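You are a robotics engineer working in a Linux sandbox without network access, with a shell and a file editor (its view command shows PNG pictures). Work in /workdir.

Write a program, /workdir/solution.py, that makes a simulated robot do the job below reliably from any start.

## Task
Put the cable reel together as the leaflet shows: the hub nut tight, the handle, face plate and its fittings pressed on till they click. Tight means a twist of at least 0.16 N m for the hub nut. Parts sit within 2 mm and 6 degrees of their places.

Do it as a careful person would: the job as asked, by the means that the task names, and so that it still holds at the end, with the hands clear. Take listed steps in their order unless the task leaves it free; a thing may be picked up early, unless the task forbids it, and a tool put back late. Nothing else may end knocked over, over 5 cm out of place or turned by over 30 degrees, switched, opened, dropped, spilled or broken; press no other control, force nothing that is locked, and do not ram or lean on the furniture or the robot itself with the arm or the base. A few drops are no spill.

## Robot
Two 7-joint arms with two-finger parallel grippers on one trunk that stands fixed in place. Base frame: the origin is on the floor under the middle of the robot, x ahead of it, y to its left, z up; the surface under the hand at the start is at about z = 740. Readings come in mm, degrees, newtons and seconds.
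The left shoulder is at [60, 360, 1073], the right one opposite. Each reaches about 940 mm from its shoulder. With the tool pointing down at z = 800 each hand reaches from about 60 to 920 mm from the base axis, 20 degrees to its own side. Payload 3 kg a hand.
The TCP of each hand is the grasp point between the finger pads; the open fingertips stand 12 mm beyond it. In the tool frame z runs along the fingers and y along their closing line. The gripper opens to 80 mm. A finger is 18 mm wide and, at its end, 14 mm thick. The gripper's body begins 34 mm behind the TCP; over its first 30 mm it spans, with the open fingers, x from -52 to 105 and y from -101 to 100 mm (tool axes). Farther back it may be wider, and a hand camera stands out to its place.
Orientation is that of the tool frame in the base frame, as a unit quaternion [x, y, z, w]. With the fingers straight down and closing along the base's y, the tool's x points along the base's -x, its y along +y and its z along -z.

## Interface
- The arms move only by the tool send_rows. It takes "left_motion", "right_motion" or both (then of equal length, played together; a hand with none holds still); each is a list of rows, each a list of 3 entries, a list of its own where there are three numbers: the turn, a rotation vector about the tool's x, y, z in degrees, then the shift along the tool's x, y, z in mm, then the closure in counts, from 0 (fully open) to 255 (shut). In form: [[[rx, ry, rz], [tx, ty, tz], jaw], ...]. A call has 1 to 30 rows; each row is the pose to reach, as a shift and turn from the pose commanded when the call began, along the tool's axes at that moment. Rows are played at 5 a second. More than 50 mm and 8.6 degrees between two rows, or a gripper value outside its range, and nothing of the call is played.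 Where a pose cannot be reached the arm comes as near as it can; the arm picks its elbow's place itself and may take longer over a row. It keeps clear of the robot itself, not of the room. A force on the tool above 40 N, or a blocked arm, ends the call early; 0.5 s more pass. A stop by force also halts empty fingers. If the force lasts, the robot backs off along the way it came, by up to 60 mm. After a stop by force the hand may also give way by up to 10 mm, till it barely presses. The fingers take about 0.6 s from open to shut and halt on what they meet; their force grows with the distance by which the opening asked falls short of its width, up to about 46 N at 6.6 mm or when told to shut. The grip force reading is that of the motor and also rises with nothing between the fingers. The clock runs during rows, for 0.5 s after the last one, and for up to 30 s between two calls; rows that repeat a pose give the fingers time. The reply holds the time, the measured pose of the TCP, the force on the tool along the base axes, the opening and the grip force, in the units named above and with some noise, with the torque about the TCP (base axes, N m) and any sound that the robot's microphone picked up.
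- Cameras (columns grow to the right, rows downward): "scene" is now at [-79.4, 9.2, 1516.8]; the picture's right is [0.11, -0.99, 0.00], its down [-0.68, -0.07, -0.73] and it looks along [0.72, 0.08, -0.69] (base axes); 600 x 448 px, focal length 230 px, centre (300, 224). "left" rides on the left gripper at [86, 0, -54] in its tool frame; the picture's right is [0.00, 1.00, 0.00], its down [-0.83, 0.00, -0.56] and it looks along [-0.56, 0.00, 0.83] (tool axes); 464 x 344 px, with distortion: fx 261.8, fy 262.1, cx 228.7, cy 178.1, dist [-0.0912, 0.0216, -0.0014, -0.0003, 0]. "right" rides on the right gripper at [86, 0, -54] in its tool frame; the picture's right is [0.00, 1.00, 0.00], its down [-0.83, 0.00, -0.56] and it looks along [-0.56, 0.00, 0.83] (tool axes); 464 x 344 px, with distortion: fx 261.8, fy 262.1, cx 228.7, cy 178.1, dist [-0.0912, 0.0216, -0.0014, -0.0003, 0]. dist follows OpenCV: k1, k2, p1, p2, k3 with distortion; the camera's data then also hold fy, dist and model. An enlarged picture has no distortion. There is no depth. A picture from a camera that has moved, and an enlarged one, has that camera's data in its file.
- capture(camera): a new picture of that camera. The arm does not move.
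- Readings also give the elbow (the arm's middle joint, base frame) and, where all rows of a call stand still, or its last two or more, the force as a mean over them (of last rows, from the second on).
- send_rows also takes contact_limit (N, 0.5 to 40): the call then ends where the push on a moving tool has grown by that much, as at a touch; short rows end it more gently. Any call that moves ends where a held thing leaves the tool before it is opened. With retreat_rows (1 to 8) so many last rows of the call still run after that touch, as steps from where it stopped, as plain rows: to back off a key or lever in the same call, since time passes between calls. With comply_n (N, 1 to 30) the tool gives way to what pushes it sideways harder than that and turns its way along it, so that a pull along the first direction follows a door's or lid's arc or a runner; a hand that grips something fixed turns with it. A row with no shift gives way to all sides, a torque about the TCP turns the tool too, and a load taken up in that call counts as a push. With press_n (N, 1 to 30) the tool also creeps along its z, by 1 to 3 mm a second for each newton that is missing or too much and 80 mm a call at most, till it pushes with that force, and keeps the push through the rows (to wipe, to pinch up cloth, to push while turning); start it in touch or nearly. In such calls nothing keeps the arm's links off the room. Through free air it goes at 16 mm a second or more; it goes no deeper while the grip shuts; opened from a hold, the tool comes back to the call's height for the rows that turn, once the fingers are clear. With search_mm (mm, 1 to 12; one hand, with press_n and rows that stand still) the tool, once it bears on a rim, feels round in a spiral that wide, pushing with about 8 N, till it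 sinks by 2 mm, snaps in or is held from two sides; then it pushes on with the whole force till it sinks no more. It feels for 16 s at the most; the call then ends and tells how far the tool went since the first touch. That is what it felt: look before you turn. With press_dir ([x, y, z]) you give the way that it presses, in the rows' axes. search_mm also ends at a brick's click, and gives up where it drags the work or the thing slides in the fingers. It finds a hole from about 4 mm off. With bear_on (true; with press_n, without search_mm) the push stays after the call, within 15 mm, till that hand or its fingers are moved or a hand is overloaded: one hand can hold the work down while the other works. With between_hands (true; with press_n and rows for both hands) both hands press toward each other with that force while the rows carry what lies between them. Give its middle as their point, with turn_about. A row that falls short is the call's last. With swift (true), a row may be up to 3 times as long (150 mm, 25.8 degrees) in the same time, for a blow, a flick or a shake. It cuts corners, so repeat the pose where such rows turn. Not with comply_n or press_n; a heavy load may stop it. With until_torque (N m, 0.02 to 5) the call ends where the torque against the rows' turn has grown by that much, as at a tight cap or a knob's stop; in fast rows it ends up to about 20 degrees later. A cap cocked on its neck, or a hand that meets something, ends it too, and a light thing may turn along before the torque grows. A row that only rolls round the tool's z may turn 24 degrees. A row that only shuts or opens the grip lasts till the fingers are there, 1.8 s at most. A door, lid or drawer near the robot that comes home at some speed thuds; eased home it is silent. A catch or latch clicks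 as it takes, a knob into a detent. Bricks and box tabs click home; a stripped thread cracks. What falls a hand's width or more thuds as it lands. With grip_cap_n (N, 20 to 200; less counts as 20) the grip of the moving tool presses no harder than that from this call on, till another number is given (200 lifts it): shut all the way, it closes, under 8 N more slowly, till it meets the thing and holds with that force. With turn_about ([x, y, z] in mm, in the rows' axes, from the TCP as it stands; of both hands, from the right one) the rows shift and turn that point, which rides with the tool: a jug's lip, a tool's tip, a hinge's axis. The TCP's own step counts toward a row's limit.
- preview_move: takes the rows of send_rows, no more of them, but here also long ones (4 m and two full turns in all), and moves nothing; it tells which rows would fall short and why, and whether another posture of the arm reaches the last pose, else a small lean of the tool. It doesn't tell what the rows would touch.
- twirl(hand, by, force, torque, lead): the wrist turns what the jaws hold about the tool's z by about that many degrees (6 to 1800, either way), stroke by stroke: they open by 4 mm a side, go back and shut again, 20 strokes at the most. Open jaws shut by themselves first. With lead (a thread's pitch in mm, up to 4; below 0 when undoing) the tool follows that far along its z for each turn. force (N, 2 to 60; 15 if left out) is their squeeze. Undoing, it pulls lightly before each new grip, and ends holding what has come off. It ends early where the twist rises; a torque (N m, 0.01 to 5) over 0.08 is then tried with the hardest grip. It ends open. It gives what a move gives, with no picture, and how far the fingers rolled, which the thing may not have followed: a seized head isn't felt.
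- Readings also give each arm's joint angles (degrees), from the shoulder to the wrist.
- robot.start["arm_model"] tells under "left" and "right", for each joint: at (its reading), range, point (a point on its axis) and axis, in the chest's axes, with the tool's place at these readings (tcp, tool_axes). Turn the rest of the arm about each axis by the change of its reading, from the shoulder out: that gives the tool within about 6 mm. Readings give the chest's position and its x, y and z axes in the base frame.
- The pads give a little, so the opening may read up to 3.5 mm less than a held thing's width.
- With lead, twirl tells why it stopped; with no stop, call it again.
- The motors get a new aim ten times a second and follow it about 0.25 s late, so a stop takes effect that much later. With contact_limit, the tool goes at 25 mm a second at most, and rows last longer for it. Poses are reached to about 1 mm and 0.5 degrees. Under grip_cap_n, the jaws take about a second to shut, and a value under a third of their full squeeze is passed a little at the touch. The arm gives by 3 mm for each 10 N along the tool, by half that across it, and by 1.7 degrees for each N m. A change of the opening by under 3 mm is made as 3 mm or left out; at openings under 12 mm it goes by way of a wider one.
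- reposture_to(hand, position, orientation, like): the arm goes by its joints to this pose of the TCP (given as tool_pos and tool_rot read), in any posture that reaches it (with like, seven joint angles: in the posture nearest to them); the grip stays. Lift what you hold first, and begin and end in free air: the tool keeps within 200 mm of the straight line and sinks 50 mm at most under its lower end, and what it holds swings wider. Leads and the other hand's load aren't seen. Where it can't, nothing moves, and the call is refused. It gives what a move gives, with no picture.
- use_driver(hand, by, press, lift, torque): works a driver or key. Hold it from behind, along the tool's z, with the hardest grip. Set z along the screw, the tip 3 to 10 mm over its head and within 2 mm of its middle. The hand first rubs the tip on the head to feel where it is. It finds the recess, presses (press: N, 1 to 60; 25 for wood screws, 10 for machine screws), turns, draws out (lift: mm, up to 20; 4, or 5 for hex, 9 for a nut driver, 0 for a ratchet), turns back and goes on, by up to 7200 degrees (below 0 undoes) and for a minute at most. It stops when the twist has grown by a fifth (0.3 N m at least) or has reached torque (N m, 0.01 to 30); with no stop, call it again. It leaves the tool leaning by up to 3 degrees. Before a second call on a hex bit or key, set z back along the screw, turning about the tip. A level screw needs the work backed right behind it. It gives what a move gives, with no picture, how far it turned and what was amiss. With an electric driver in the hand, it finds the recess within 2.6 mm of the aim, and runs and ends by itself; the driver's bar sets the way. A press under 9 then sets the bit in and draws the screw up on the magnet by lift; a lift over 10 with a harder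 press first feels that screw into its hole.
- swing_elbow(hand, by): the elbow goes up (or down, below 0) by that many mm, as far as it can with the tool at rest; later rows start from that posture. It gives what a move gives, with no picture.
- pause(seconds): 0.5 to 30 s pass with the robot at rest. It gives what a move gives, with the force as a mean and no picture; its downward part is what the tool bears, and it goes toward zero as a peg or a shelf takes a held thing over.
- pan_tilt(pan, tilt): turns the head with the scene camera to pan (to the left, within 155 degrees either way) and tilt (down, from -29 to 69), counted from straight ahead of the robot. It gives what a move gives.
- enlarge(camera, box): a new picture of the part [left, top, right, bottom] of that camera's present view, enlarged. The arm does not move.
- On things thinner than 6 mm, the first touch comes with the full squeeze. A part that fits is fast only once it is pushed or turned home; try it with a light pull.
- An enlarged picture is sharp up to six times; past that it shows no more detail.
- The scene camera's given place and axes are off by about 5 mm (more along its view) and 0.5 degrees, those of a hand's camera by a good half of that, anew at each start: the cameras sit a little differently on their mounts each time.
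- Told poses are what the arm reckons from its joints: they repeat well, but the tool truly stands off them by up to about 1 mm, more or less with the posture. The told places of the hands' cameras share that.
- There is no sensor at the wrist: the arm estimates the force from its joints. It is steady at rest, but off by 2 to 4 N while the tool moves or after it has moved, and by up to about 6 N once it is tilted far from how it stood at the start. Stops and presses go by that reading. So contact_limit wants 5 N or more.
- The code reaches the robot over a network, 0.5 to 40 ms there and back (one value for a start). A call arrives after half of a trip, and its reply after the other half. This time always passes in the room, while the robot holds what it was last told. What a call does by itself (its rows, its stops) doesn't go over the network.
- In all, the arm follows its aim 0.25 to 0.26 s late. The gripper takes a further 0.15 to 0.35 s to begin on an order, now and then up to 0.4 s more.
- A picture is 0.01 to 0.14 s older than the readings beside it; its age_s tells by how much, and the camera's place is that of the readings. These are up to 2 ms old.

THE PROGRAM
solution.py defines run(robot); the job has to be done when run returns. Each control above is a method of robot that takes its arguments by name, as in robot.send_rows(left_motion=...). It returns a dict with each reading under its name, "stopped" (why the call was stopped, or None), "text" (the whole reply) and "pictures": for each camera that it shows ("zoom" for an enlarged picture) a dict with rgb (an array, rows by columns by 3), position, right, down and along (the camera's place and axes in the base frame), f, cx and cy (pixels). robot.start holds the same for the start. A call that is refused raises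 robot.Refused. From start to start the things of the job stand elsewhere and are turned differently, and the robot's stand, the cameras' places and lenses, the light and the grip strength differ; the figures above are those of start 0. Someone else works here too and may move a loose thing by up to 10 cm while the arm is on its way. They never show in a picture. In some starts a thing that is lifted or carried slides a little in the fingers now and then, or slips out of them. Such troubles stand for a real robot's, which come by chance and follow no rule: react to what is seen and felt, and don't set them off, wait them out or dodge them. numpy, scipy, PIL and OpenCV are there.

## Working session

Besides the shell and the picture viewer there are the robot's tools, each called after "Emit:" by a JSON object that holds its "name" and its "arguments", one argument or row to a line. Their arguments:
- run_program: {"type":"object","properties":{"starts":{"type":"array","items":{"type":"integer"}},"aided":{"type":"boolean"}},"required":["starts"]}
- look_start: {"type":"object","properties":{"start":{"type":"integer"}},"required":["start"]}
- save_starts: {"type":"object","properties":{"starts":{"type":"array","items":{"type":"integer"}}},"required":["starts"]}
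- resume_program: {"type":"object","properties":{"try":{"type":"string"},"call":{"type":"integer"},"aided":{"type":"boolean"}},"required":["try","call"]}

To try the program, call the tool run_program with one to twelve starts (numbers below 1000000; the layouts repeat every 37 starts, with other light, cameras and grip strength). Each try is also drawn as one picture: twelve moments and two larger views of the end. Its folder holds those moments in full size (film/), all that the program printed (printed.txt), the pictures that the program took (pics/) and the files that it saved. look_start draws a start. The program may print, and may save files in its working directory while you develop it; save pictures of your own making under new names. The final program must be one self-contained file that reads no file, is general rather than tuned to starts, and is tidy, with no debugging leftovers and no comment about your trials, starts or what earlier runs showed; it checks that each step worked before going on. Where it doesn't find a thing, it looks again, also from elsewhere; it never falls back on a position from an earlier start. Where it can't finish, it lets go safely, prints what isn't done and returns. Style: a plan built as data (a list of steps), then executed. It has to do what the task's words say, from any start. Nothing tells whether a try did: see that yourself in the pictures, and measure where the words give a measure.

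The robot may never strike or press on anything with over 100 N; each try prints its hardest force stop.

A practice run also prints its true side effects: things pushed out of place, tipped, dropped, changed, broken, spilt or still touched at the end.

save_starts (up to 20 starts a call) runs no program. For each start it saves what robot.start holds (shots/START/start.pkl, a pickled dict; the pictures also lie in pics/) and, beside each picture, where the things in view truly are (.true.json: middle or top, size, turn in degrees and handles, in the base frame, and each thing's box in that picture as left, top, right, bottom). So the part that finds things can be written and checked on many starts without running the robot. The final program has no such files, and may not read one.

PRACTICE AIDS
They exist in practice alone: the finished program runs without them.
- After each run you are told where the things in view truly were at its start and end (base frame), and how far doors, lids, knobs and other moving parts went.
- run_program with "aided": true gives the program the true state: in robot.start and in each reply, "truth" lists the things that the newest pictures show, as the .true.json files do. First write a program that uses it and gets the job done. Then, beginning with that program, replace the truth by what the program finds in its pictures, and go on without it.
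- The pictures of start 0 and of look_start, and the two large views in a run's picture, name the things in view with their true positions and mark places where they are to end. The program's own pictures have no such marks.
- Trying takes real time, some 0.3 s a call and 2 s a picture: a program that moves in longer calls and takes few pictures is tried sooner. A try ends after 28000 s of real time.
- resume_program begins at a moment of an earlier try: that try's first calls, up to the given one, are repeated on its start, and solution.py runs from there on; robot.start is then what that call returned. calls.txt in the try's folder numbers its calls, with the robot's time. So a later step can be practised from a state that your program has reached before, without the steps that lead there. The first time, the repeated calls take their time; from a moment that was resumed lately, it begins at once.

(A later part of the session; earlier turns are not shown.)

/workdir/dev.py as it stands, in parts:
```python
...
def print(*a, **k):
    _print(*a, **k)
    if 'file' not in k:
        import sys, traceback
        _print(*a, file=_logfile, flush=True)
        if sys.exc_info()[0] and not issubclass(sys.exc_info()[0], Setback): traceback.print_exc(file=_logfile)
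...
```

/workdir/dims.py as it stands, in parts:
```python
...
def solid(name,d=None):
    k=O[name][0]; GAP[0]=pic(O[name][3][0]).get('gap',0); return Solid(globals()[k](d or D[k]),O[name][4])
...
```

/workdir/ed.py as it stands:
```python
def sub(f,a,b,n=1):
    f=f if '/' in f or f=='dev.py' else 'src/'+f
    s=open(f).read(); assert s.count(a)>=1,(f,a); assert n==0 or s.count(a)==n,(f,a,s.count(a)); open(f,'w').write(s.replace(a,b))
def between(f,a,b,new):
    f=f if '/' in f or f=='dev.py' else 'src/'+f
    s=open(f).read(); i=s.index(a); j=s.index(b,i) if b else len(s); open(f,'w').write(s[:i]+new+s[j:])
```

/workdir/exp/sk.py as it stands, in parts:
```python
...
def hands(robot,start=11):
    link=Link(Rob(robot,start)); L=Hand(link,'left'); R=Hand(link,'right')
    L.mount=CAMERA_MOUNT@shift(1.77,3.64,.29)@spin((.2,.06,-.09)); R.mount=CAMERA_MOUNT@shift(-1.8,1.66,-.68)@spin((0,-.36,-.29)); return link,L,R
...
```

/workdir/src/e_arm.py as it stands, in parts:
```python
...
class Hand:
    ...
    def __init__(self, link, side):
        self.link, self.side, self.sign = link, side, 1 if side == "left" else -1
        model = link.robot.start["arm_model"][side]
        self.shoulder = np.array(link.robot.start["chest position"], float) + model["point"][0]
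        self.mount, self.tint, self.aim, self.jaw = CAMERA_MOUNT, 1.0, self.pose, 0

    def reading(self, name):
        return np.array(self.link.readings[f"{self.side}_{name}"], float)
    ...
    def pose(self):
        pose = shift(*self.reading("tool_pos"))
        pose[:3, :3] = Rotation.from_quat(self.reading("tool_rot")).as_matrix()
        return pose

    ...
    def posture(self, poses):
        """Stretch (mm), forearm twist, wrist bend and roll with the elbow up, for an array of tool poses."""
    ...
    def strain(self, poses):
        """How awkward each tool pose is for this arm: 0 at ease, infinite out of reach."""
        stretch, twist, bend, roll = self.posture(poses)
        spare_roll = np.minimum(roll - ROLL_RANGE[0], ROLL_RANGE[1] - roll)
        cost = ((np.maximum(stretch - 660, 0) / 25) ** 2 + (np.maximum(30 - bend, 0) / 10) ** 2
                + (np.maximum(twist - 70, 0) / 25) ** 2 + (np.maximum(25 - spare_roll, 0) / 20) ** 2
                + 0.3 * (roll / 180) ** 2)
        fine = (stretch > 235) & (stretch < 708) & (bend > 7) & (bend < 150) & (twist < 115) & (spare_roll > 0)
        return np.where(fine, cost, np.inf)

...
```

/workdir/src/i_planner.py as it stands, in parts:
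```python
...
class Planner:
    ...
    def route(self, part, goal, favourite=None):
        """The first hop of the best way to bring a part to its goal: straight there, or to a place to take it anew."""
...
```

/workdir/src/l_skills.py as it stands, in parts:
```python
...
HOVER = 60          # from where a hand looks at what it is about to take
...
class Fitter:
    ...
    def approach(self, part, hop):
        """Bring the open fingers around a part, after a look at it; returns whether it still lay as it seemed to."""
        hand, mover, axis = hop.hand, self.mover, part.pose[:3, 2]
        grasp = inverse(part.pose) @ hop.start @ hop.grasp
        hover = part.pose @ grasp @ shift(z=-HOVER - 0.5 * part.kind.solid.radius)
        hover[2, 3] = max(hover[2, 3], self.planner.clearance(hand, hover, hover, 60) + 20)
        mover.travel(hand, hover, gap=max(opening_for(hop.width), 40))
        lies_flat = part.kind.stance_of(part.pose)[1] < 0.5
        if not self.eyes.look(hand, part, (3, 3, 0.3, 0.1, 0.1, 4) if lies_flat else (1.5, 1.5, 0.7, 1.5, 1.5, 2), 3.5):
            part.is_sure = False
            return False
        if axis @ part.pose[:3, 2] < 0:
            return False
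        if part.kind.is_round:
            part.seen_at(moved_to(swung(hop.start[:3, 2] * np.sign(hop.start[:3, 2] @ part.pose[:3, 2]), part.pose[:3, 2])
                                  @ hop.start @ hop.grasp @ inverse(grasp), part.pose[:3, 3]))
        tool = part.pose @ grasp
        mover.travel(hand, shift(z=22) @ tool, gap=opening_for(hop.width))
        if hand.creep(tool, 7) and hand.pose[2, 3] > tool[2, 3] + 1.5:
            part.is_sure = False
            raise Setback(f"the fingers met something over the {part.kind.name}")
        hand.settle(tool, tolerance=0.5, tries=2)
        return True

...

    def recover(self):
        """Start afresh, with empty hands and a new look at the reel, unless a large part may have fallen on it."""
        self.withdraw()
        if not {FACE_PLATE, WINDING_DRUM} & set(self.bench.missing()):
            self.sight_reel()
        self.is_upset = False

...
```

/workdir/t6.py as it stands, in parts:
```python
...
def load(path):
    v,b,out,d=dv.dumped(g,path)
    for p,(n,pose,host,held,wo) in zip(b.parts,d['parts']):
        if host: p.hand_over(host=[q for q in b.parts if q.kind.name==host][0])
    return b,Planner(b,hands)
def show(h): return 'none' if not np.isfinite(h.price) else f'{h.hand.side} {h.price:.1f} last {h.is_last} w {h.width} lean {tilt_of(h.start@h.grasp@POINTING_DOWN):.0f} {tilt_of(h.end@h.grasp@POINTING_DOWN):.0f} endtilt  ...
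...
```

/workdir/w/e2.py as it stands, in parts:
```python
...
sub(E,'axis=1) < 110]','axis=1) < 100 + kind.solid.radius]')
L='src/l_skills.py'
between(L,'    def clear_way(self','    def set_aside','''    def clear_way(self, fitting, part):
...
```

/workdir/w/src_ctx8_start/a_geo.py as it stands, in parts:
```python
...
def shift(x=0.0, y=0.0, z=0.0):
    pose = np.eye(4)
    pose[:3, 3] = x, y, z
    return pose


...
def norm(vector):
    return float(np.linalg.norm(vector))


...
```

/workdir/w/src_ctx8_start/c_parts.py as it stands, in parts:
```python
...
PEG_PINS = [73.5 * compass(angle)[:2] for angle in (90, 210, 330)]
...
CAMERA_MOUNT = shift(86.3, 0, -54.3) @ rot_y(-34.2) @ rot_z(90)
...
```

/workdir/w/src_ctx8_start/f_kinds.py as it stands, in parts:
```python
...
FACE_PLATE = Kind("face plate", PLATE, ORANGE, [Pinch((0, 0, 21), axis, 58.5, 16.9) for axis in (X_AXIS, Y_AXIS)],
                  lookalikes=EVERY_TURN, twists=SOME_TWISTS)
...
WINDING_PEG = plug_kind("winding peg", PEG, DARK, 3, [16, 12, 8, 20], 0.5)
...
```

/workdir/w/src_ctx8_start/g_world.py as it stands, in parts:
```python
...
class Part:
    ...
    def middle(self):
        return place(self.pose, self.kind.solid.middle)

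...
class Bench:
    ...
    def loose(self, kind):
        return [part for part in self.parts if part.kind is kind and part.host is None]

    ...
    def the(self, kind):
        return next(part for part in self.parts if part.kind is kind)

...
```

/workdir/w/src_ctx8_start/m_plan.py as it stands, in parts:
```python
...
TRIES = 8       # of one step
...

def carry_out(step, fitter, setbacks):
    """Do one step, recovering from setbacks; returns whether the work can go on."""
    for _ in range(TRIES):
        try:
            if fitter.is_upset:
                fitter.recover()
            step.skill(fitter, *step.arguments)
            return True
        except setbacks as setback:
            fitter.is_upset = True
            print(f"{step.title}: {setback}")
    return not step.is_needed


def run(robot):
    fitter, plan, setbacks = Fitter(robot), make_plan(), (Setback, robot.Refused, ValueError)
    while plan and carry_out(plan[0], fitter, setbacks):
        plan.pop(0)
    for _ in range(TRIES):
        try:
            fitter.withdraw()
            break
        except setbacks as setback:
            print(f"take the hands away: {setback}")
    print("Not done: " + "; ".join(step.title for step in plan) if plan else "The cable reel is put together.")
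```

```bash
cd /workdir; cat > e1.py <<'E'
from ed import *
sub('e_arm.py','''        self.mount, self.tint, self.aim, self.jaw = CAMERA_MOUNT, 1.0, self.pose, 0
''','''        self.mount, self.tint, self.aim, self.jaw = CAMERA_MOUNT, 1.0, self.pose, 0
        self.mishaps = []       # poses at which the present step went wrong, and which are shunned
''')
sub('e_arm.py','''        fine = (stretch > 235)''','''        for mishap in self.mishaps:
            is_near = np.linalg.norm(poses[:, :3, 3] - mishap[:3, 3], axis=1) < 150
            cost += 3 * (is_near & (np.einsum("aij,ij->a", poses[:, :3, :3], mishap[:3, :3]) > 2.9))
        fine = (stretch > 235)''')
sub('l_skills.py','''        hover = part.pose @ grasp @ shift(z=-HOVER - 0.5 * part.kind.solid.radius)
''','''        distance = HOVER + 0.5 * part.kind.solid.radius
        hover = part.pose @ grasp @ shift(z=-distance)
        if not np.isfinite(hand.strain(hover[None])[0]):
            hover = shift(z=distance) @ part.pose @ grasp
''')
sub('l_skills.py','''    def recover(self):''','''    def note_setback(self):
        self.is_upset = True
        if self.mover.active:
            self.mover.active.mishaps.append(self.mover.active.pose)

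    def recover(self):''')
between('src/m_plan.py','def carry_out(','def run(robot)','''def carry_out(step, fitter, setbacks):
    """Do one step, recovering from setbacks; returns whether the work can go on."""
    for hand in fitter.mover.hands:
        hand.mishaps.clear()
    for _ in range(TRIES):
        try:
            if fitter.is_upset:
                fitter.recover()
            step.skill(fitter, *step.arguments)
            return True
        except setbacks as setback:
            fitter.note_setback()
            print(f"{step.title}: {setback}")
    return not step.is_needed


''')
E
python e1.py; python build.py dev.py; cat > t8.py <<'E'
from t6 import *
f=sorted(glob.glob('runs/034_start89/d*_view.pkl'))[-1]
b,pl=load(f); p=min(b.loose(WINDING_PEG),key=lambda q:abs(q.middle[0]-707)); goal=b.the(FACE_PLATE).pose@shift(*PEG_PINS[2],17)
for n in range(3):
    h=pl.route(p,goal,hands[1]); tool=h.start@h.grasp; hv=tool@shift(z=-67)
    print(show(h),h.hand.posture(np.array([tool,hv,shift(z=67)@tool,shift(z=100)@tool]))[0]); h.hand.mishaps.append(hv)
E
python t8.py; for s in 112 119 120 124; do grep -h -B7 "^fit .*: the fingers" runs/034_start$s/dev.log | cut -c1-170; grep -h -A7 "^fit .*: the fingers" runs/034_start$s/dev.log | tail -6| cut -c1-170; echo; done
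```

```text
2537 lines
right 12.1 last False w 14.0 lean 30 50 endtilt 10 [ 690.2 -291.5  751.5] [698.  726.9 693.1 693.1]
right 15.1 last False w 14.0 lean 30 50 endtilt 10 [ 690.2 -291.5  751.5] [698.  726.9 693.1 693.1]
right 18.1 last False w 14.0 lean 30 50 endtilt 10 [ 690.2 -291.5  751.5] [698.  726.9 693.1 693.1]
[151 t250]   see nylon washer held 0.88/221 [-0.3  0.1  0.4] [0.1 0.3 0. ] v021
[153 t251]   see reel shell  0.67/771 [-0.2 -0.4  0. ] [0.  0.  0.1] v022
[156 t257]   release nylon washer [ 0.4  0.3 15.2] [-1.3 -1.4 -0.1]
[161 t262]   see nylon washer  0.83/213 [-0.9 -0.1  0.2] [-0.3  0.   0. ] v023
[161 t262] STEP fit the winding drum cpu 62
[161 t262]  take winding drum left price 0.0 last True width 4 lean 0 0 [694.4 396.6 767.9] [641.6  87.7 766.9]
[165 t267]   see winding drum  0.68/880 [1.7 0.1 0. ] [0.  0.2 0.4] v024
fit the winding drum: the fingers shut at 0.0 mm on the winding drum, not at 4.0 mm
[184 t296]   search winding drum things 0s 0.00 [ 0.   0.  18.3] tilt 0 head 0 yaw 0 ['v026', 'v027']
[184 t296]   inspected winding drum False [696.1 396.6 767.9] [696.1 396.6 767.9] tilt 0
[192 t300]   search winding drum  0s 0.76 [632.3 379.9 767.9] tilt 0 head -9 yaw 0 []
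[192 t300]  take winding drum left price 0.0 last True width 4 lean 0 0 [632.3 379.9 767.9] [641.9  87.9 766.5]
[195 t303]   see winding drum  0.67/878 [0.6 0.5 0. ] [0.  0.  2.1] v029
[200 t310]   grip 3.1 [-0.8 -0.9  0.4]

[280 t573]   see reel shell  0.70/915 [-1.1 -0.1 -0.2] [ 0.  -0.1 -6.3] v036
[280 t573]  better [656.5  56.5] None
[280 t573] STEP fit the face plate cpu 69
[280 t573]  take face plate right price 1.5 last True width 58.5 lean 0 0 [ 662.  -244.4  761.7] [656.6  56.4 797. ]
[284 t584]   see reel shell  0.64/799 [0.9 1.1 0.2] [ 0.1 -0.   0.1] v037
[287 t589]   see face plate  0.77/1014 [-0.3 -0.3  0.6] [-0.  -0.  -0.1] v038
[289 t594]     send_rows r {'contact_limit': 7} stopped in row 6 (right hand): TOUCH  [ 662.3 -243.7  786.8] F [0.4 0.6 0.9] Mz -0.07 gap 66.0
fit the face plate: the fingers met something over the face plate
[301 t614]   search face plate things 0s 0.00 [ 0.   0.  12.8] tilt 0 head 0 yaw 0 ['v040', 'v041']
[301 t614]   inspected face plate False [ 661.7 -244.7  762.3] [ 661.7 -244.7  762.3] tilt 0
[309 t620]   search face plate  0s 0.71 [ 652.9 -158.4  761.9] tilt 0 head 32 yaw -91 []
[309 t620]  take face plate right price 0.0 last True width 58.5 lean 0 0 [ 652.9 -158.4  761.9] [657.4  56.9 797.4]
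[312 t625]   see reel shell  0.64/834 [0.3 0.3 0.2] [ 0.  -0.   0.1] v043
[315 t631]   see face plate  0.77/1009 [-0.6 -0.5  0.2] [ 0.  -0.   0.1] v044

[153 t261]   see reel shell  0.55/739 [-0.2 -0.4  0. ] [-0.1  0.1  0.3] v022
[158 t269]   release nylon washer [-0.1 -0.  14.9] [-0.2 -0.4 -0.3]
[163 t274]   see nylon washer  0.74/215 [-0.5 -0.   0.1] [-0.1  0.1  0. ] v023
[163 t274] STEP fit the winding drum cpu 64
[163 t274]  take winding drum left price 1.5 last True width 4 lean 0 0 [706.9 221.2 767.9] [661.8 -31.5 767.2]
[168 t285]   see winding drum  0.65/883 [ 0.7 -0.1  0. ] [-0.   0.1  1. ] v024
[171 t289]     send_rows l {'contact_limit': 7} stopped in row 4 (left hand): TOUCH  [693.3 167.1 798.9] F [-0.1 -0.4  1.9] Mz 0.04 gap 14.2
fit the winding drum: the fingers met something over the winding drum
[184 t311]   search winding drum things 0s 0.00 [ 0.   0.  18.3] tilt 0 head 0 yaw 0 ['v026', 'v027']
[184 t311]   inspected winding drum False [707.6 221.1 767.9] [707.6 221.1 767.9] tilt 0
[192 t315]   search winding drum  0s 0.78 [646.5 223.7 767.9] tilt 0 head -20 yaw 0 []
[192 t315]  take winding drum left price 0.0 last True width 4 lean 0 0 [646.5 223.7 767.9] [661.8 -31.4 766.9]
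[195 t318]   see winding drum  0.72/883 [0.1 0.3 0. ] [0.1 0.  1.5] v029
[201 t327]   grip 4.0 [ 0.3 -0.8  0.2]

[508 t953]  take winding peg right price 11.4 last False width 14.0 lean 50 30 [ 525.  -163.6  755.4] [551.6 -81.  751.5]
[516 t982]   see winding peg  0.83/169 [-0.4  0.6  0.6] [0.6 0.6 0.1] v069
[519 t987]   grip 12.6 [0.4 0.9 0.3]
[526 t998]   see winding peg held 0.93/76 [ 0.2 -0.6  0.5] [ 0.2  0.3 -0. ] v070
[527 t1000]   release winding peg [551.  -79.4 763.1] [-1.4  0.3  0.1]
[529 t1003]  take winding peg left price 1.5 last True width 14.0 lean 0 0 [551.  -79.5 761.5] [679.9 185.8 814.3]
[536 t1026]   see winding peg  0.71/184 [ 0.  -1.2 -0.1] [ 0.  -0.  -2.7] v071
fit the winding peg: the fingers shut at 0.0 mm on the winding peg, not at 14.0 mm
[558 t1068]   search winding peg things 0s 0.08 [546.2 -68.3 760.7] tilt 3 head 68 yaw 2 ['v073', 'v074']
[558 t1068]   inspected winding peg False [551.  -80.7 761.4] [551.  -80.7 761.4] tilt 0
[567 t1075]   search winding peg  0s 0.73 [494.4 -79.6 756.4] tilt 90 head -177 yaw -177 []
[574 t1085]   search winding peg things 0s 0.71 [495.  -80.  755.5] tilt 90 head 2 yaw -100 ['v076', 'v077']
[574 t1085]   inspected winding peg True [494.4 -79.6 756.4] [495.  -80.  756.5] tilt 90
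[574 t1085]  take winding peg left price 9.3 last False width 14.0 lean 30 50 [495.  -80.  756.5] [540.4 -70.8 751.5]
```

```bash
cd /workdir; ls; wc -l src/*; cat build.py
```

```text
build.py
dev.py
dims.py
dv.py
e1.py
ed.py
exp
explib.py
inj.py
mont.py
pics
qs.py
runs
shots
sm.sh
solution.py
src
start0
t1.py
t2.py
t3.py
t4.py
t5.py
t6.py
t7.py
t8.py
t9.py
tfind.py
tplan.py
w
   124 src/a_geo.py
   177 src/b_shapes.py
    93 src/c_parts.py
   143 src/d_vision.py
   209 src/e_arm.py
   150 src/f_kinds.py
   149 src/g_world.py
   280 src/h_search.py
   293 src/i_planner.py
    77 src/j_mover.py
   241 src/k_eyes.py
   438 src/l_skills.py
    71 src/m_plan.py
  2445 total
"""build.py [extra files...]: concatenate src (letters in env SRC) and extras into solution.py"""
import glob,sys,os
L=os.environ.get('SRC')
s=''.join(open(f).read() for f in sorted(glob.glob('/workdir/src/*.py')) if not L or os.path.basename(f)[0] in L)
for f in sys.argv[1:]: s+='\n\n'+open(f).read()
compile(s,'solution.py','exec'); open('/workdir/solution.py','w').write(s); print(len(s.splitlines()),'lines')
```

```bash
cd /workdir; cat src/a_geo.py src/b_shapes.py src/c_parts.py
```

```text
import copy
import functools
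import itertools
from dataclasses import dataclass, field

import cv2
import numpy as np
from scipy.spatial import ConvexHull
from scipy.spatial.transform import Rotation


# ---------------------------------------------------------------- poses (4 x 4 matrices, mm and degrees)

UP = np.array([0.0, 0.0, 1.0])


def shift(x=0.0, y=0.0, z=0.0):
    pose = np.eye(4)
    pose[:3, 3] = x, y, z
    return pose


def spin(vector):
    pose = np.eye(4)
    pose[:3, :3] = cv2.Rodrigues(np.radians(np.asarray(vector, float)))[0]
    return pose


def rot_x(angle):
    return spin((angle, 0, 0))


def rot_y(angle):
    return spin((0, angle, 0))


def rot_z(angle):
    return spin((0, 0, angle))


def inverse(pose):
    back = np.eye(4)
    back[:3, :3] = pose[:3, :3].T
    back[:3, 3] = -pose[:3, :3].T @ pose[:3, 3]
    return back


def place(pose, points):
    return np.asarray(points, float) @ pose[:3, :3].T + pose[:3, 3]


def place_lines(pose, lines):
    """Rows of a point and a direction, placed by the pose."""
    return np.c_[place(pose, lines[:, :3]), lines[:, 3:] @ pose[:3, :3].T]


def spread(poses, points):
    """The points placed by each of an array of poses."""
    return points @ poses[:, :3, :3].transpose(0, 2, 1) + poses[:, None, :3, 3]


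def moved_to(pose, position):
    moved = pose.copy()
    moved[:3, 3] = position
    return moved


def trued(pose):
    """The pose without the rounding errors of many products."""
    return moved_to(spin(turn_between(np.eye(4), pose)), pose[:3, 3])


def turn_between(a, b):
    """Rotation vector, in the outer frame, that turns pose a into pose b."""
    return Rotation.from_matrix(b[:3, :3] @ a[:3, :3].T).as_rotvec(degrees=True)


def nudged(pose, step, pivot):
    """The pose shifted by step[:3] and turned by step[3:] about a pivot, all in the outer frame."""
    return shift(*(pivot + step[:3])) @ spin(step[3:]) @ shift(*-pivot) @ pose


def lattice(*axes):
    """All combinations of the given coordinates, as rows."""
    return np.stack(np.meshgrid(*axes, indexing="ij"), -1).reshape(-1, len(axes)).astype(float)


def norm(vector):
    return float(np.linalg.norm(vector))


def unit(vectors):
    vectors = np.asarray(vectors, float)
    return vectors / (np.linalg.norm(vectors, axis=-1, keepdims=True) + 1e-12)


def wrap(angle, period=360.0):
    return (angle + period / 2) % period - period / 2


def heading(vector):
    return float(np.degrees(np.arctan2(vector[1], vector[0])))


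def compass(angle):
    return np.array([np.cos(np.radians(angle)), np.sin(np.radians(angle)), 0.0])


def angle_between(a, b):
    return float(np.degrees(np.arctan2(norm(np.cross(a, b)), np.dot(a, b))))


def swung(a, b):
    """The least turn that takes direction a to direction b."""
    axis = np.cross(a, b)
    return spin(unit(axis if norm(axis) > 1e-7 else np.cross(a, (0.6, 0.7, 0.3))) * angle_between(a, b))


def tilt_of(pose):
    return angle_between(pose[:3, 2], UP)


def levelled(pose):
    return moved_to(swung(pose[:3, 2], UP) @ pose, pose[:3, 3])


# ---------------------------------------------------------------- solids

def half_planes(corners):
    """Outward normals and offsets of the sides of a convex, counter-clockwise polygon."""
    sides = unit(np.roll(corners, -1, 0) - corners)
    normals = np.c_[sides[:, 1], -sides[:, 0]]
    return normals, (normals * corners).sum(1)


def along(a, b, step):
    """Evenly spread points between a and b, each with the line's direction."""
    count = int(norm(b - a) / step + 0.937)
    share = (np.arange(count)[:, None] + 0.5) / max(count, 1)
    return np.c_[a + share * (b - a), np.tile(unit(b - a), (count, 1))]


class Prism:
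    """A convex outline in x and y, drawn out from z0 to z1."""

    def __init__(self, corners, z0, z1, cut=False):
        self.corners, self.z0, self.z1, self.cut = np.array(corners, float), z0, z1, cut
        self.normals, self.offsets = half_planes(self.corners)

    def depth(self, points):
        sideways = (self.offsets[:, None] - self.normals @ points[:, :2].T).min(0)
        return np.minimum(sideways, np.minimum(points[:, 2] - self.z0, self.z1 - points[:, 2]))

    def edges(self, step):
        low, high = (np.c_[self.corners, np.full(len(self.corners), z)] for z in (self.z0, self.z1))
        ends = [*zip(low, np.roll(low, 1, 0)), *zip(high, np.roll(high, 1, 0)), *zip(low, high)]
        return np.vstack([along(a, b, step) for a, b in ends])

    def contours(self, eye, step):
        return np.zeros((0, 6))


class Lathe:
    """A convex profile in radius and height, turned about an upright axis."""

    def __init__(self, profile, centre=(0, 0), cut=False):
        self.profile, self.centre, self.cut = np.array(profile, float), np.array(centre, float), cut
        normals, offsets = half_planes(self.profile)
        off_axis = (self.profile[:, 0] + np.roll(self.profile[:, 0], -1)) > 0
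        self.normals, self.offsets = normals[off_axis], offsets[off_axis]
        self.sides = list(zip(self.profile[off_axis], np.roll(self.profile, -1, 0)[off_axis]))

    def depth(self, points):
        radius = np.hypot(points[:, 0] - self.centre[0], points[:, 1] - self.centre[1])
        return (self.offsets[:, None] - self.normals @ np.stack([radius, points[:, 2]])).min(0)

    def edges(self, step):
        rings = []
        for radius, z in self.profile[self.profile[:, 0] > 0]:
            turn = np.linspace(0, 2 * np.pi, max(16, int(2 * np.pi * radius / step)), endpoint=False)
            cos, sin, zero = np.cos(turn), np.sin(turn), np.zeros_like(turn)
            rings.append(np.c_[self.centre[0] + radius * cos, self.centre[1] + radius * sin, zero + z, -sin, cos, zero])
        return np.vstack(rings)

    def contours(self, eye, step):
        """The lines at which the curved sides turn away from the eye."""
        lines, towards = [np.zeros((0, 6))], eye[:2] - self.centre
        for (a, b), (radial, axial), offset in zip(self.sides, self.normals, self.offsets):
            cosine = (offset - axial * eye[2]) / (radial * norm(towards) + 1e-9)
            if abs(radial) > 0.1 and abs(cosine) < 0.98 and not self.cut:
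                for sign in (-1, 1):
                    out = compass(heading(towards) + sign * np.degrees(np.arccos(cosine)))
                    lines.append(along(*(np.r_[self.centre, z] + r * out for r, z in (a, b)), step))
        return np.vstack(lines)


class Posed:
    """A piece set at another pose."""

    def __init__(self, piece, pose):
        self.piece, self.pose, self.back, self.cut = piece, pose, inverse(pose), piece.cut

    def depth(self, points):
        return self.piece.depth(place(self.back, points))

    def edges(self, step):
        return place_lines(self.pose, self.piece.edges(step))

    def contours(self, eye, step):
        return place_lines(self.pose, self.piece.contours(place(self.back, eye), step))


def block(x0, x1, y0, y1, z0, z1, cut=False):
    (x0, x1), (y0, y1) = sorted((x0, x1)), sorted((y0, y1))
    return Prism([(x0, y0), (x1, y0), (x1, y1), (x0, y1)], z0, z1, cut)


def square(x, y, side, z0, z1, cut=False):
    return block(x - side / 2, x + side / 2, y - side / 2, y + side / 2, z0, z1, cut)


def tube(inner, outer, z0, z1, centre=(0, 0), cut=False):
    return Lathe([(inner, z0), (outer, z0), (outer, z1), (inner, z1)], centre, cut)


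def stud(radius, z0, z1, bevel, centre=(0, 0)):
    return Lathe([(0, z0), (radius, z0), (radius, z1 - bevel), (radius - bevel, z1), (0, z1)], centre)


class Solid:
    """Pieces added or cut away in turn, with points along the creases that a camera can see."""

    def __init__(self, pieces, step):
        self.pieces, self.step = pieces, step
        edges = np.vstack([piece.edges(step) for piece in pieces])
        across = unit(np.cross(edges[:, 3:], (0.31, 0.53, 0.79)))
        other = np.cross(edges[:, 3:], across)
        filled = np.mean([self.depth(edges[:, :3] + 0.2 * (np.cos(a) * across + np.sin(a) * other)) > 0
                          for a in np.linspace(0.01, 6.29, 32, endpoint=False)], 0)
        self.creases = edges[(abs(filled - 0.5) > 0.05) & (abs(filled - 0.5) < 0.45)]
        self.low, self.high = self.creases[:, :3].min(0), self.creases[:, :3].max(0)
        self.middle = (self.low + self.high) / 2
        self.radius = np.linalg.norm(self.creases[:, :3] - self.middle, axis=1).max()

    def depth(self, points):
        """About how far inside the points lie; below zero outside."""
        depth = np.full(len(points), -1e3)
        for piece in self.pieces:
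            depth = np.minimum(depth, -piece.depth(points)) if piece.cut else np.maximum(depth, piece.depth(points))
        return depth

    def skin(self):
        """Points all over the surface, in no order."""
        step = 1.25 * self.step
        points = lattice(*(np.arange(a - 0.3 * step, b + step, step) for a, b in zip(self.low, self.high)))
        points = points[abs(self.depth(points)) < 0.55 * step]
        outward = unit(np.stack([self.depth(points - d) - self.depth(points + d) for d in 0.05 * np.eye(3)], 1))
        points = points + self.depth(points)[:, None] * outward
        real = (self.depth(points - 0.2 * outward) > 0.1) & (self.depth(points + 0.2 * outward) < -0.1)
        return np.random.default_rng(0).permutation(np.vstack([points[real], self.creases[:, :3]]))

    def core(self):
        """A few points well inside, which show the solid's colour from any side."""
        points = np.random.default_rng(0).uniform(self.low, self.high, (3000, 3))
        depth = self.depth(points)
        return points[depth > min(0.45 * depth.max(), 2.5)][:20]

    def outline(self, eye):
        contours = np.vstack([piece.contours(eye, self.step) for piece in self.pieces])
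        return np.vstack([self.creases, contours[abs(self.depth(contours[:, :3])) < 0.05]])

    def hides(self, points, eye, margin=-0.03):
        """Which points have some of this solid between them and the eye."""
        rays = unit(eye - points) + 1e-9
        a, b = (self.low - 1 - points) / rays, (self.high + 1 - points) / rays
        enter, leave = np.maximum(np.minimum(a, b).max(1), 0.5), np.maximum(a, b).min(1)
        leave = np.minimum(leave, np.linalg.norm(eye - points, axis=1))
        hidden, live = np.zeros(len(points), bool), np.flatnonzero(enter < leave)
        for _ in range(60):
            if not len(live):
                break
            gap = -self.depth(points[live] + enter[live, None] * rays[live]) - margin
            hidden[live[gap < 0]] = True
            enter[live] += np.maximum(gap, 0.5)
            live = live[(gap >= 0) & (enter[live] < leave[live])]
        return hidden


class Group:
    """A solid with others fixed to it, each at a pose in its frame, to be fitted to pictures as one."""

    def __init__(self, solid, riders):
        self.middle, self.members = solid.middle, [(solid, np.eye(4)), *riders]

    def outline(self, eye):
        return np.vstack([place_lines(pose, solid.outline(place(inverse(pose), eye))) for solid, pose in self.members])

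    def hides(self, points, eye):
        return np.any([solid.hides(place(inverse(pose), points), place(inverse(pose), eye)) for solid, pose in self.members], 0)


# ---------------------------------------------------------------- the shapes of the parts and of the hand

SIDES = (-1, 1)
PEG_PINS = [73.5 * compass(angle)[:2] for angle in (90, 210, 330)]
CAP_PIN, LENS_PIN = (-50.3, 22.1), (50.3, 22.1)
LOBE = [(0, 0)] + [radius * compass(angle)[:2] for radius, angle in ((14.3, -18), (15.8, -9), (15.8, 9), (14.3, 18))]


def ring(inner, outer, height, inner_bevel, outer_bevel):
    a, b = inner_bevel, outer_bevel
    return Lathe([(inner + a, 0), (outer - b, 0), (outer, b), (outer, height - b),
                  (outer - b, height), (inner + a, height), (inner, height - a), (inner, a)])


def blind_hole(depth):
    return [tube(0, 3.4, 0.6, depth, cut=True), Lathe([(0, 0), (4, 0), (3.4, 0.6), (0, 0.6)], cut=True)]


SHELL = Solid([tube(89, 94, 8, 52), block(80, 96, -14, 14, 8, 52, cut=True), tube(0, 94, 0, 8),
               stud(7, 8, 31, 0.8), stud(4, 31, 45.2, 1)]
              + [block(86, 94, s * 14, s * 20, 8, 51.5) for s in SIDES]
              + [block(s * 36.2, s * 53.7, -112.8, -73, 0, 15.8) for s in SIDES]
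              + [square(s * 45, -105, 6, 15.8, 30.8) for s in SIDES], 2.0)
HANDLE = Solid([block(-52.4, 52.4, -25, -9.3, 0, 16.2)]
               + [block(s * 37, s * 53, -9.3, 24.4, 0, 17) for s in SIDES]
               + [square(s * 45, 17.4, 6.9, 0, 17, cut=True) for s in SIDES], 1.5)
GUIDE = Solid([block(-8.5, 8.5, -19, 19, 0, 42.6), Posed(tube(0, 4.25, -8.5, 8.5, cut=True), shift(z=21.3) @ rot_y(90))]
              + [block(-4.45, 4.45, s * 13.55, s * 19, 0, 42.6, cut=True) for s in SIDES], 1.5)
WASHER = Solid([ring(7.4, 18, 8, 1, 0.5)], 1.5)
DRUM = Solid([tube(7.4, 77.7, 0, 4.4), tube(54, 58, 4.4, 36.6), tube(7.4, 13.8, 4.4, 8.6)], 2.0)
NUT = Solid([Posed(Prism(LOBE, 4, 14.25), rot_z(angle)) for angle in range(0, 360, 36)]
            + [tube(0, 13.8, 4, 14.25), tube(0, 8.8, 0, 4), tube(0, 4.2, 0.8, 14.25, cut=True),
               Lathe([(0, 0), (5, 0), (4.2, 0.8), (0, 0.8)], cut=True)], 1.2)
PLATE = Solid([tube(0, 94, 6.6, 16.6), tube(84, 88, 0, 6.6), square(0, 0, 58.5, 16.6, 24.6),
               square(0, 0, 51.6, 6.6, 24.6, cut=True), block(-22.3, 22.3, -62.4, -42, 16.6, 16.9)]
              + [stud(3, 16.6, 25.7, 0.5, pin) for pin in PEG_PINS]
              + [stud(2.9, 16.6, 23.6, 0.5, pin) for pin in (CAP_PIN, LENS_PIN)], 2.0)
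SOCKET = Solid([square(0, 0, 58.9, 17, 24.3), square(0, 0, 50, 0, 17), block(-2.55, 2.55, 6.5, 15.7, 17, 24.3, cut=True)]
               + [block(s * 7.35, s * 15, -13.8, -8.6, 17, 24.3, cut=True) for s in SIDES], 1.5)
CAP = Solid([stud(8, 0, 11, 1.2), *blind_hole(8)], 0.8)
PEG = Solid([stud(7, 0, 24, 1.2), *blind_hole(12)], 0.8)

BOARD_HALF, MAT_INSET = np.array([180.0, 400.0]), 5.5       # x away from the robot, y to its left
BOARD = Solid([block(*(s * (half - inset) for half in BOARD_HALF for s in SIDES), low, high)
               for inset, low, high in ((0, -9.5, -0.3), (MAT_INSET, -0.3, 0))], 4.0)

PAD_CENTRE, PAD_HALF, FINGERTIP = 3.3, 8.75, 12.0       # in the tool's frame
PAD_OUTLINE = [(-8.75, -5.4), (8.75, -5.4), (8.75, 9.6), (5.45, FINGERTIP), (-5.45, FINGERTIP), (-8.75, 9.6)]
CAMERA_MOUNT = shift(86.3, 0, -54.3) @ rot_y(-34.2) @ rot_z(90)


def finger_faces(gap):
    return [rot_z(angle) @ shift(0, gap / 2, 0) for angle in (0, 180)]


def finger_pads(gap):
    """The two grooved pads, to calibrate a hand's camera on."""
    groove = [(-2.23, 0), (2.23, 0), (0, 1.57)]
    return Solid([piece for face in finger_faces(gap) for piece in (
        Posed(Prism(PAD_OUTLINE, -9.5, 0), face @ rot_x(90)),
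        Posed(Prism(groove, -5.4, FINGERTIP, cut=True), face),
        Posed(Prism(groove, -PAD_HALF, PAD_HALF, cut=True), face @ shift(z=3.4) @ rot_y(90)))], 0.7)


@functools.cache
def fingers(gap):
    """Both fingers with their flared shanks, as they stand in the camera's way."""
    shank = [(8, -5.4), (19, -36), (27, -36), (27, -26), (16.5, -5.4)]
    return Solid([piece for face in finger_faces(gap) for piece in (
        Posed(Prism(PAD_OUTLINE, -14.4, 0), face @ rot_x(90)),
        Posed(Prism(shank, -9.5, 9.5), face @ rot_z(90) @ rot_x(90)))], 2.0)


def slab(x0, x1, y0, y1, z0, z1, step):
    return lattice(*(np.linspace(a, b, int(abs(b - a) / step + 1.99)) for a, b in ((x0, x1), (y0, y1), (z0, z1))))


# Points that stand for the hand in checks of room: one finger, with y counted from its face, and all behind it.
FINGER_POINTS = np.vstack([slab(-8.75, 8.75, 0, 14.4, 12, 12, 5), slab(-9, 9, 0, 15.5, -5, 4, 9),
                           slab(-9.5, 9.5, 16, 21, -15, -15, 7), slab(-9.5, 9.5, 21, 27, -25, -25, 7)])
BODY_POINTS = np.vstack([slab(-22, 22, -100, 100, -34, -34, 12), slab(-32, 32, -100, 100, -95, -60, 35),
                         slab(-52, -36, -28, 28, -70, -46, 14), slab(79, 103, -13, 13, -75, -58, 13),
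                         slab(40, 88, -13, 13, -48, -48, 13), slab(-50, 50, -50, 50, -260, -120, 50)])


def finger_points(gap):
    return np.vstack([(FINGER_POINTS + (0, gap / 2, 0)) * (1, side, 1) for side in SIDES])


def hand_corners(gap):
    return np.vstack([points[ConvexHull(points).vertices] for points in (finger_points(gap), BODY_POINTS)])
```

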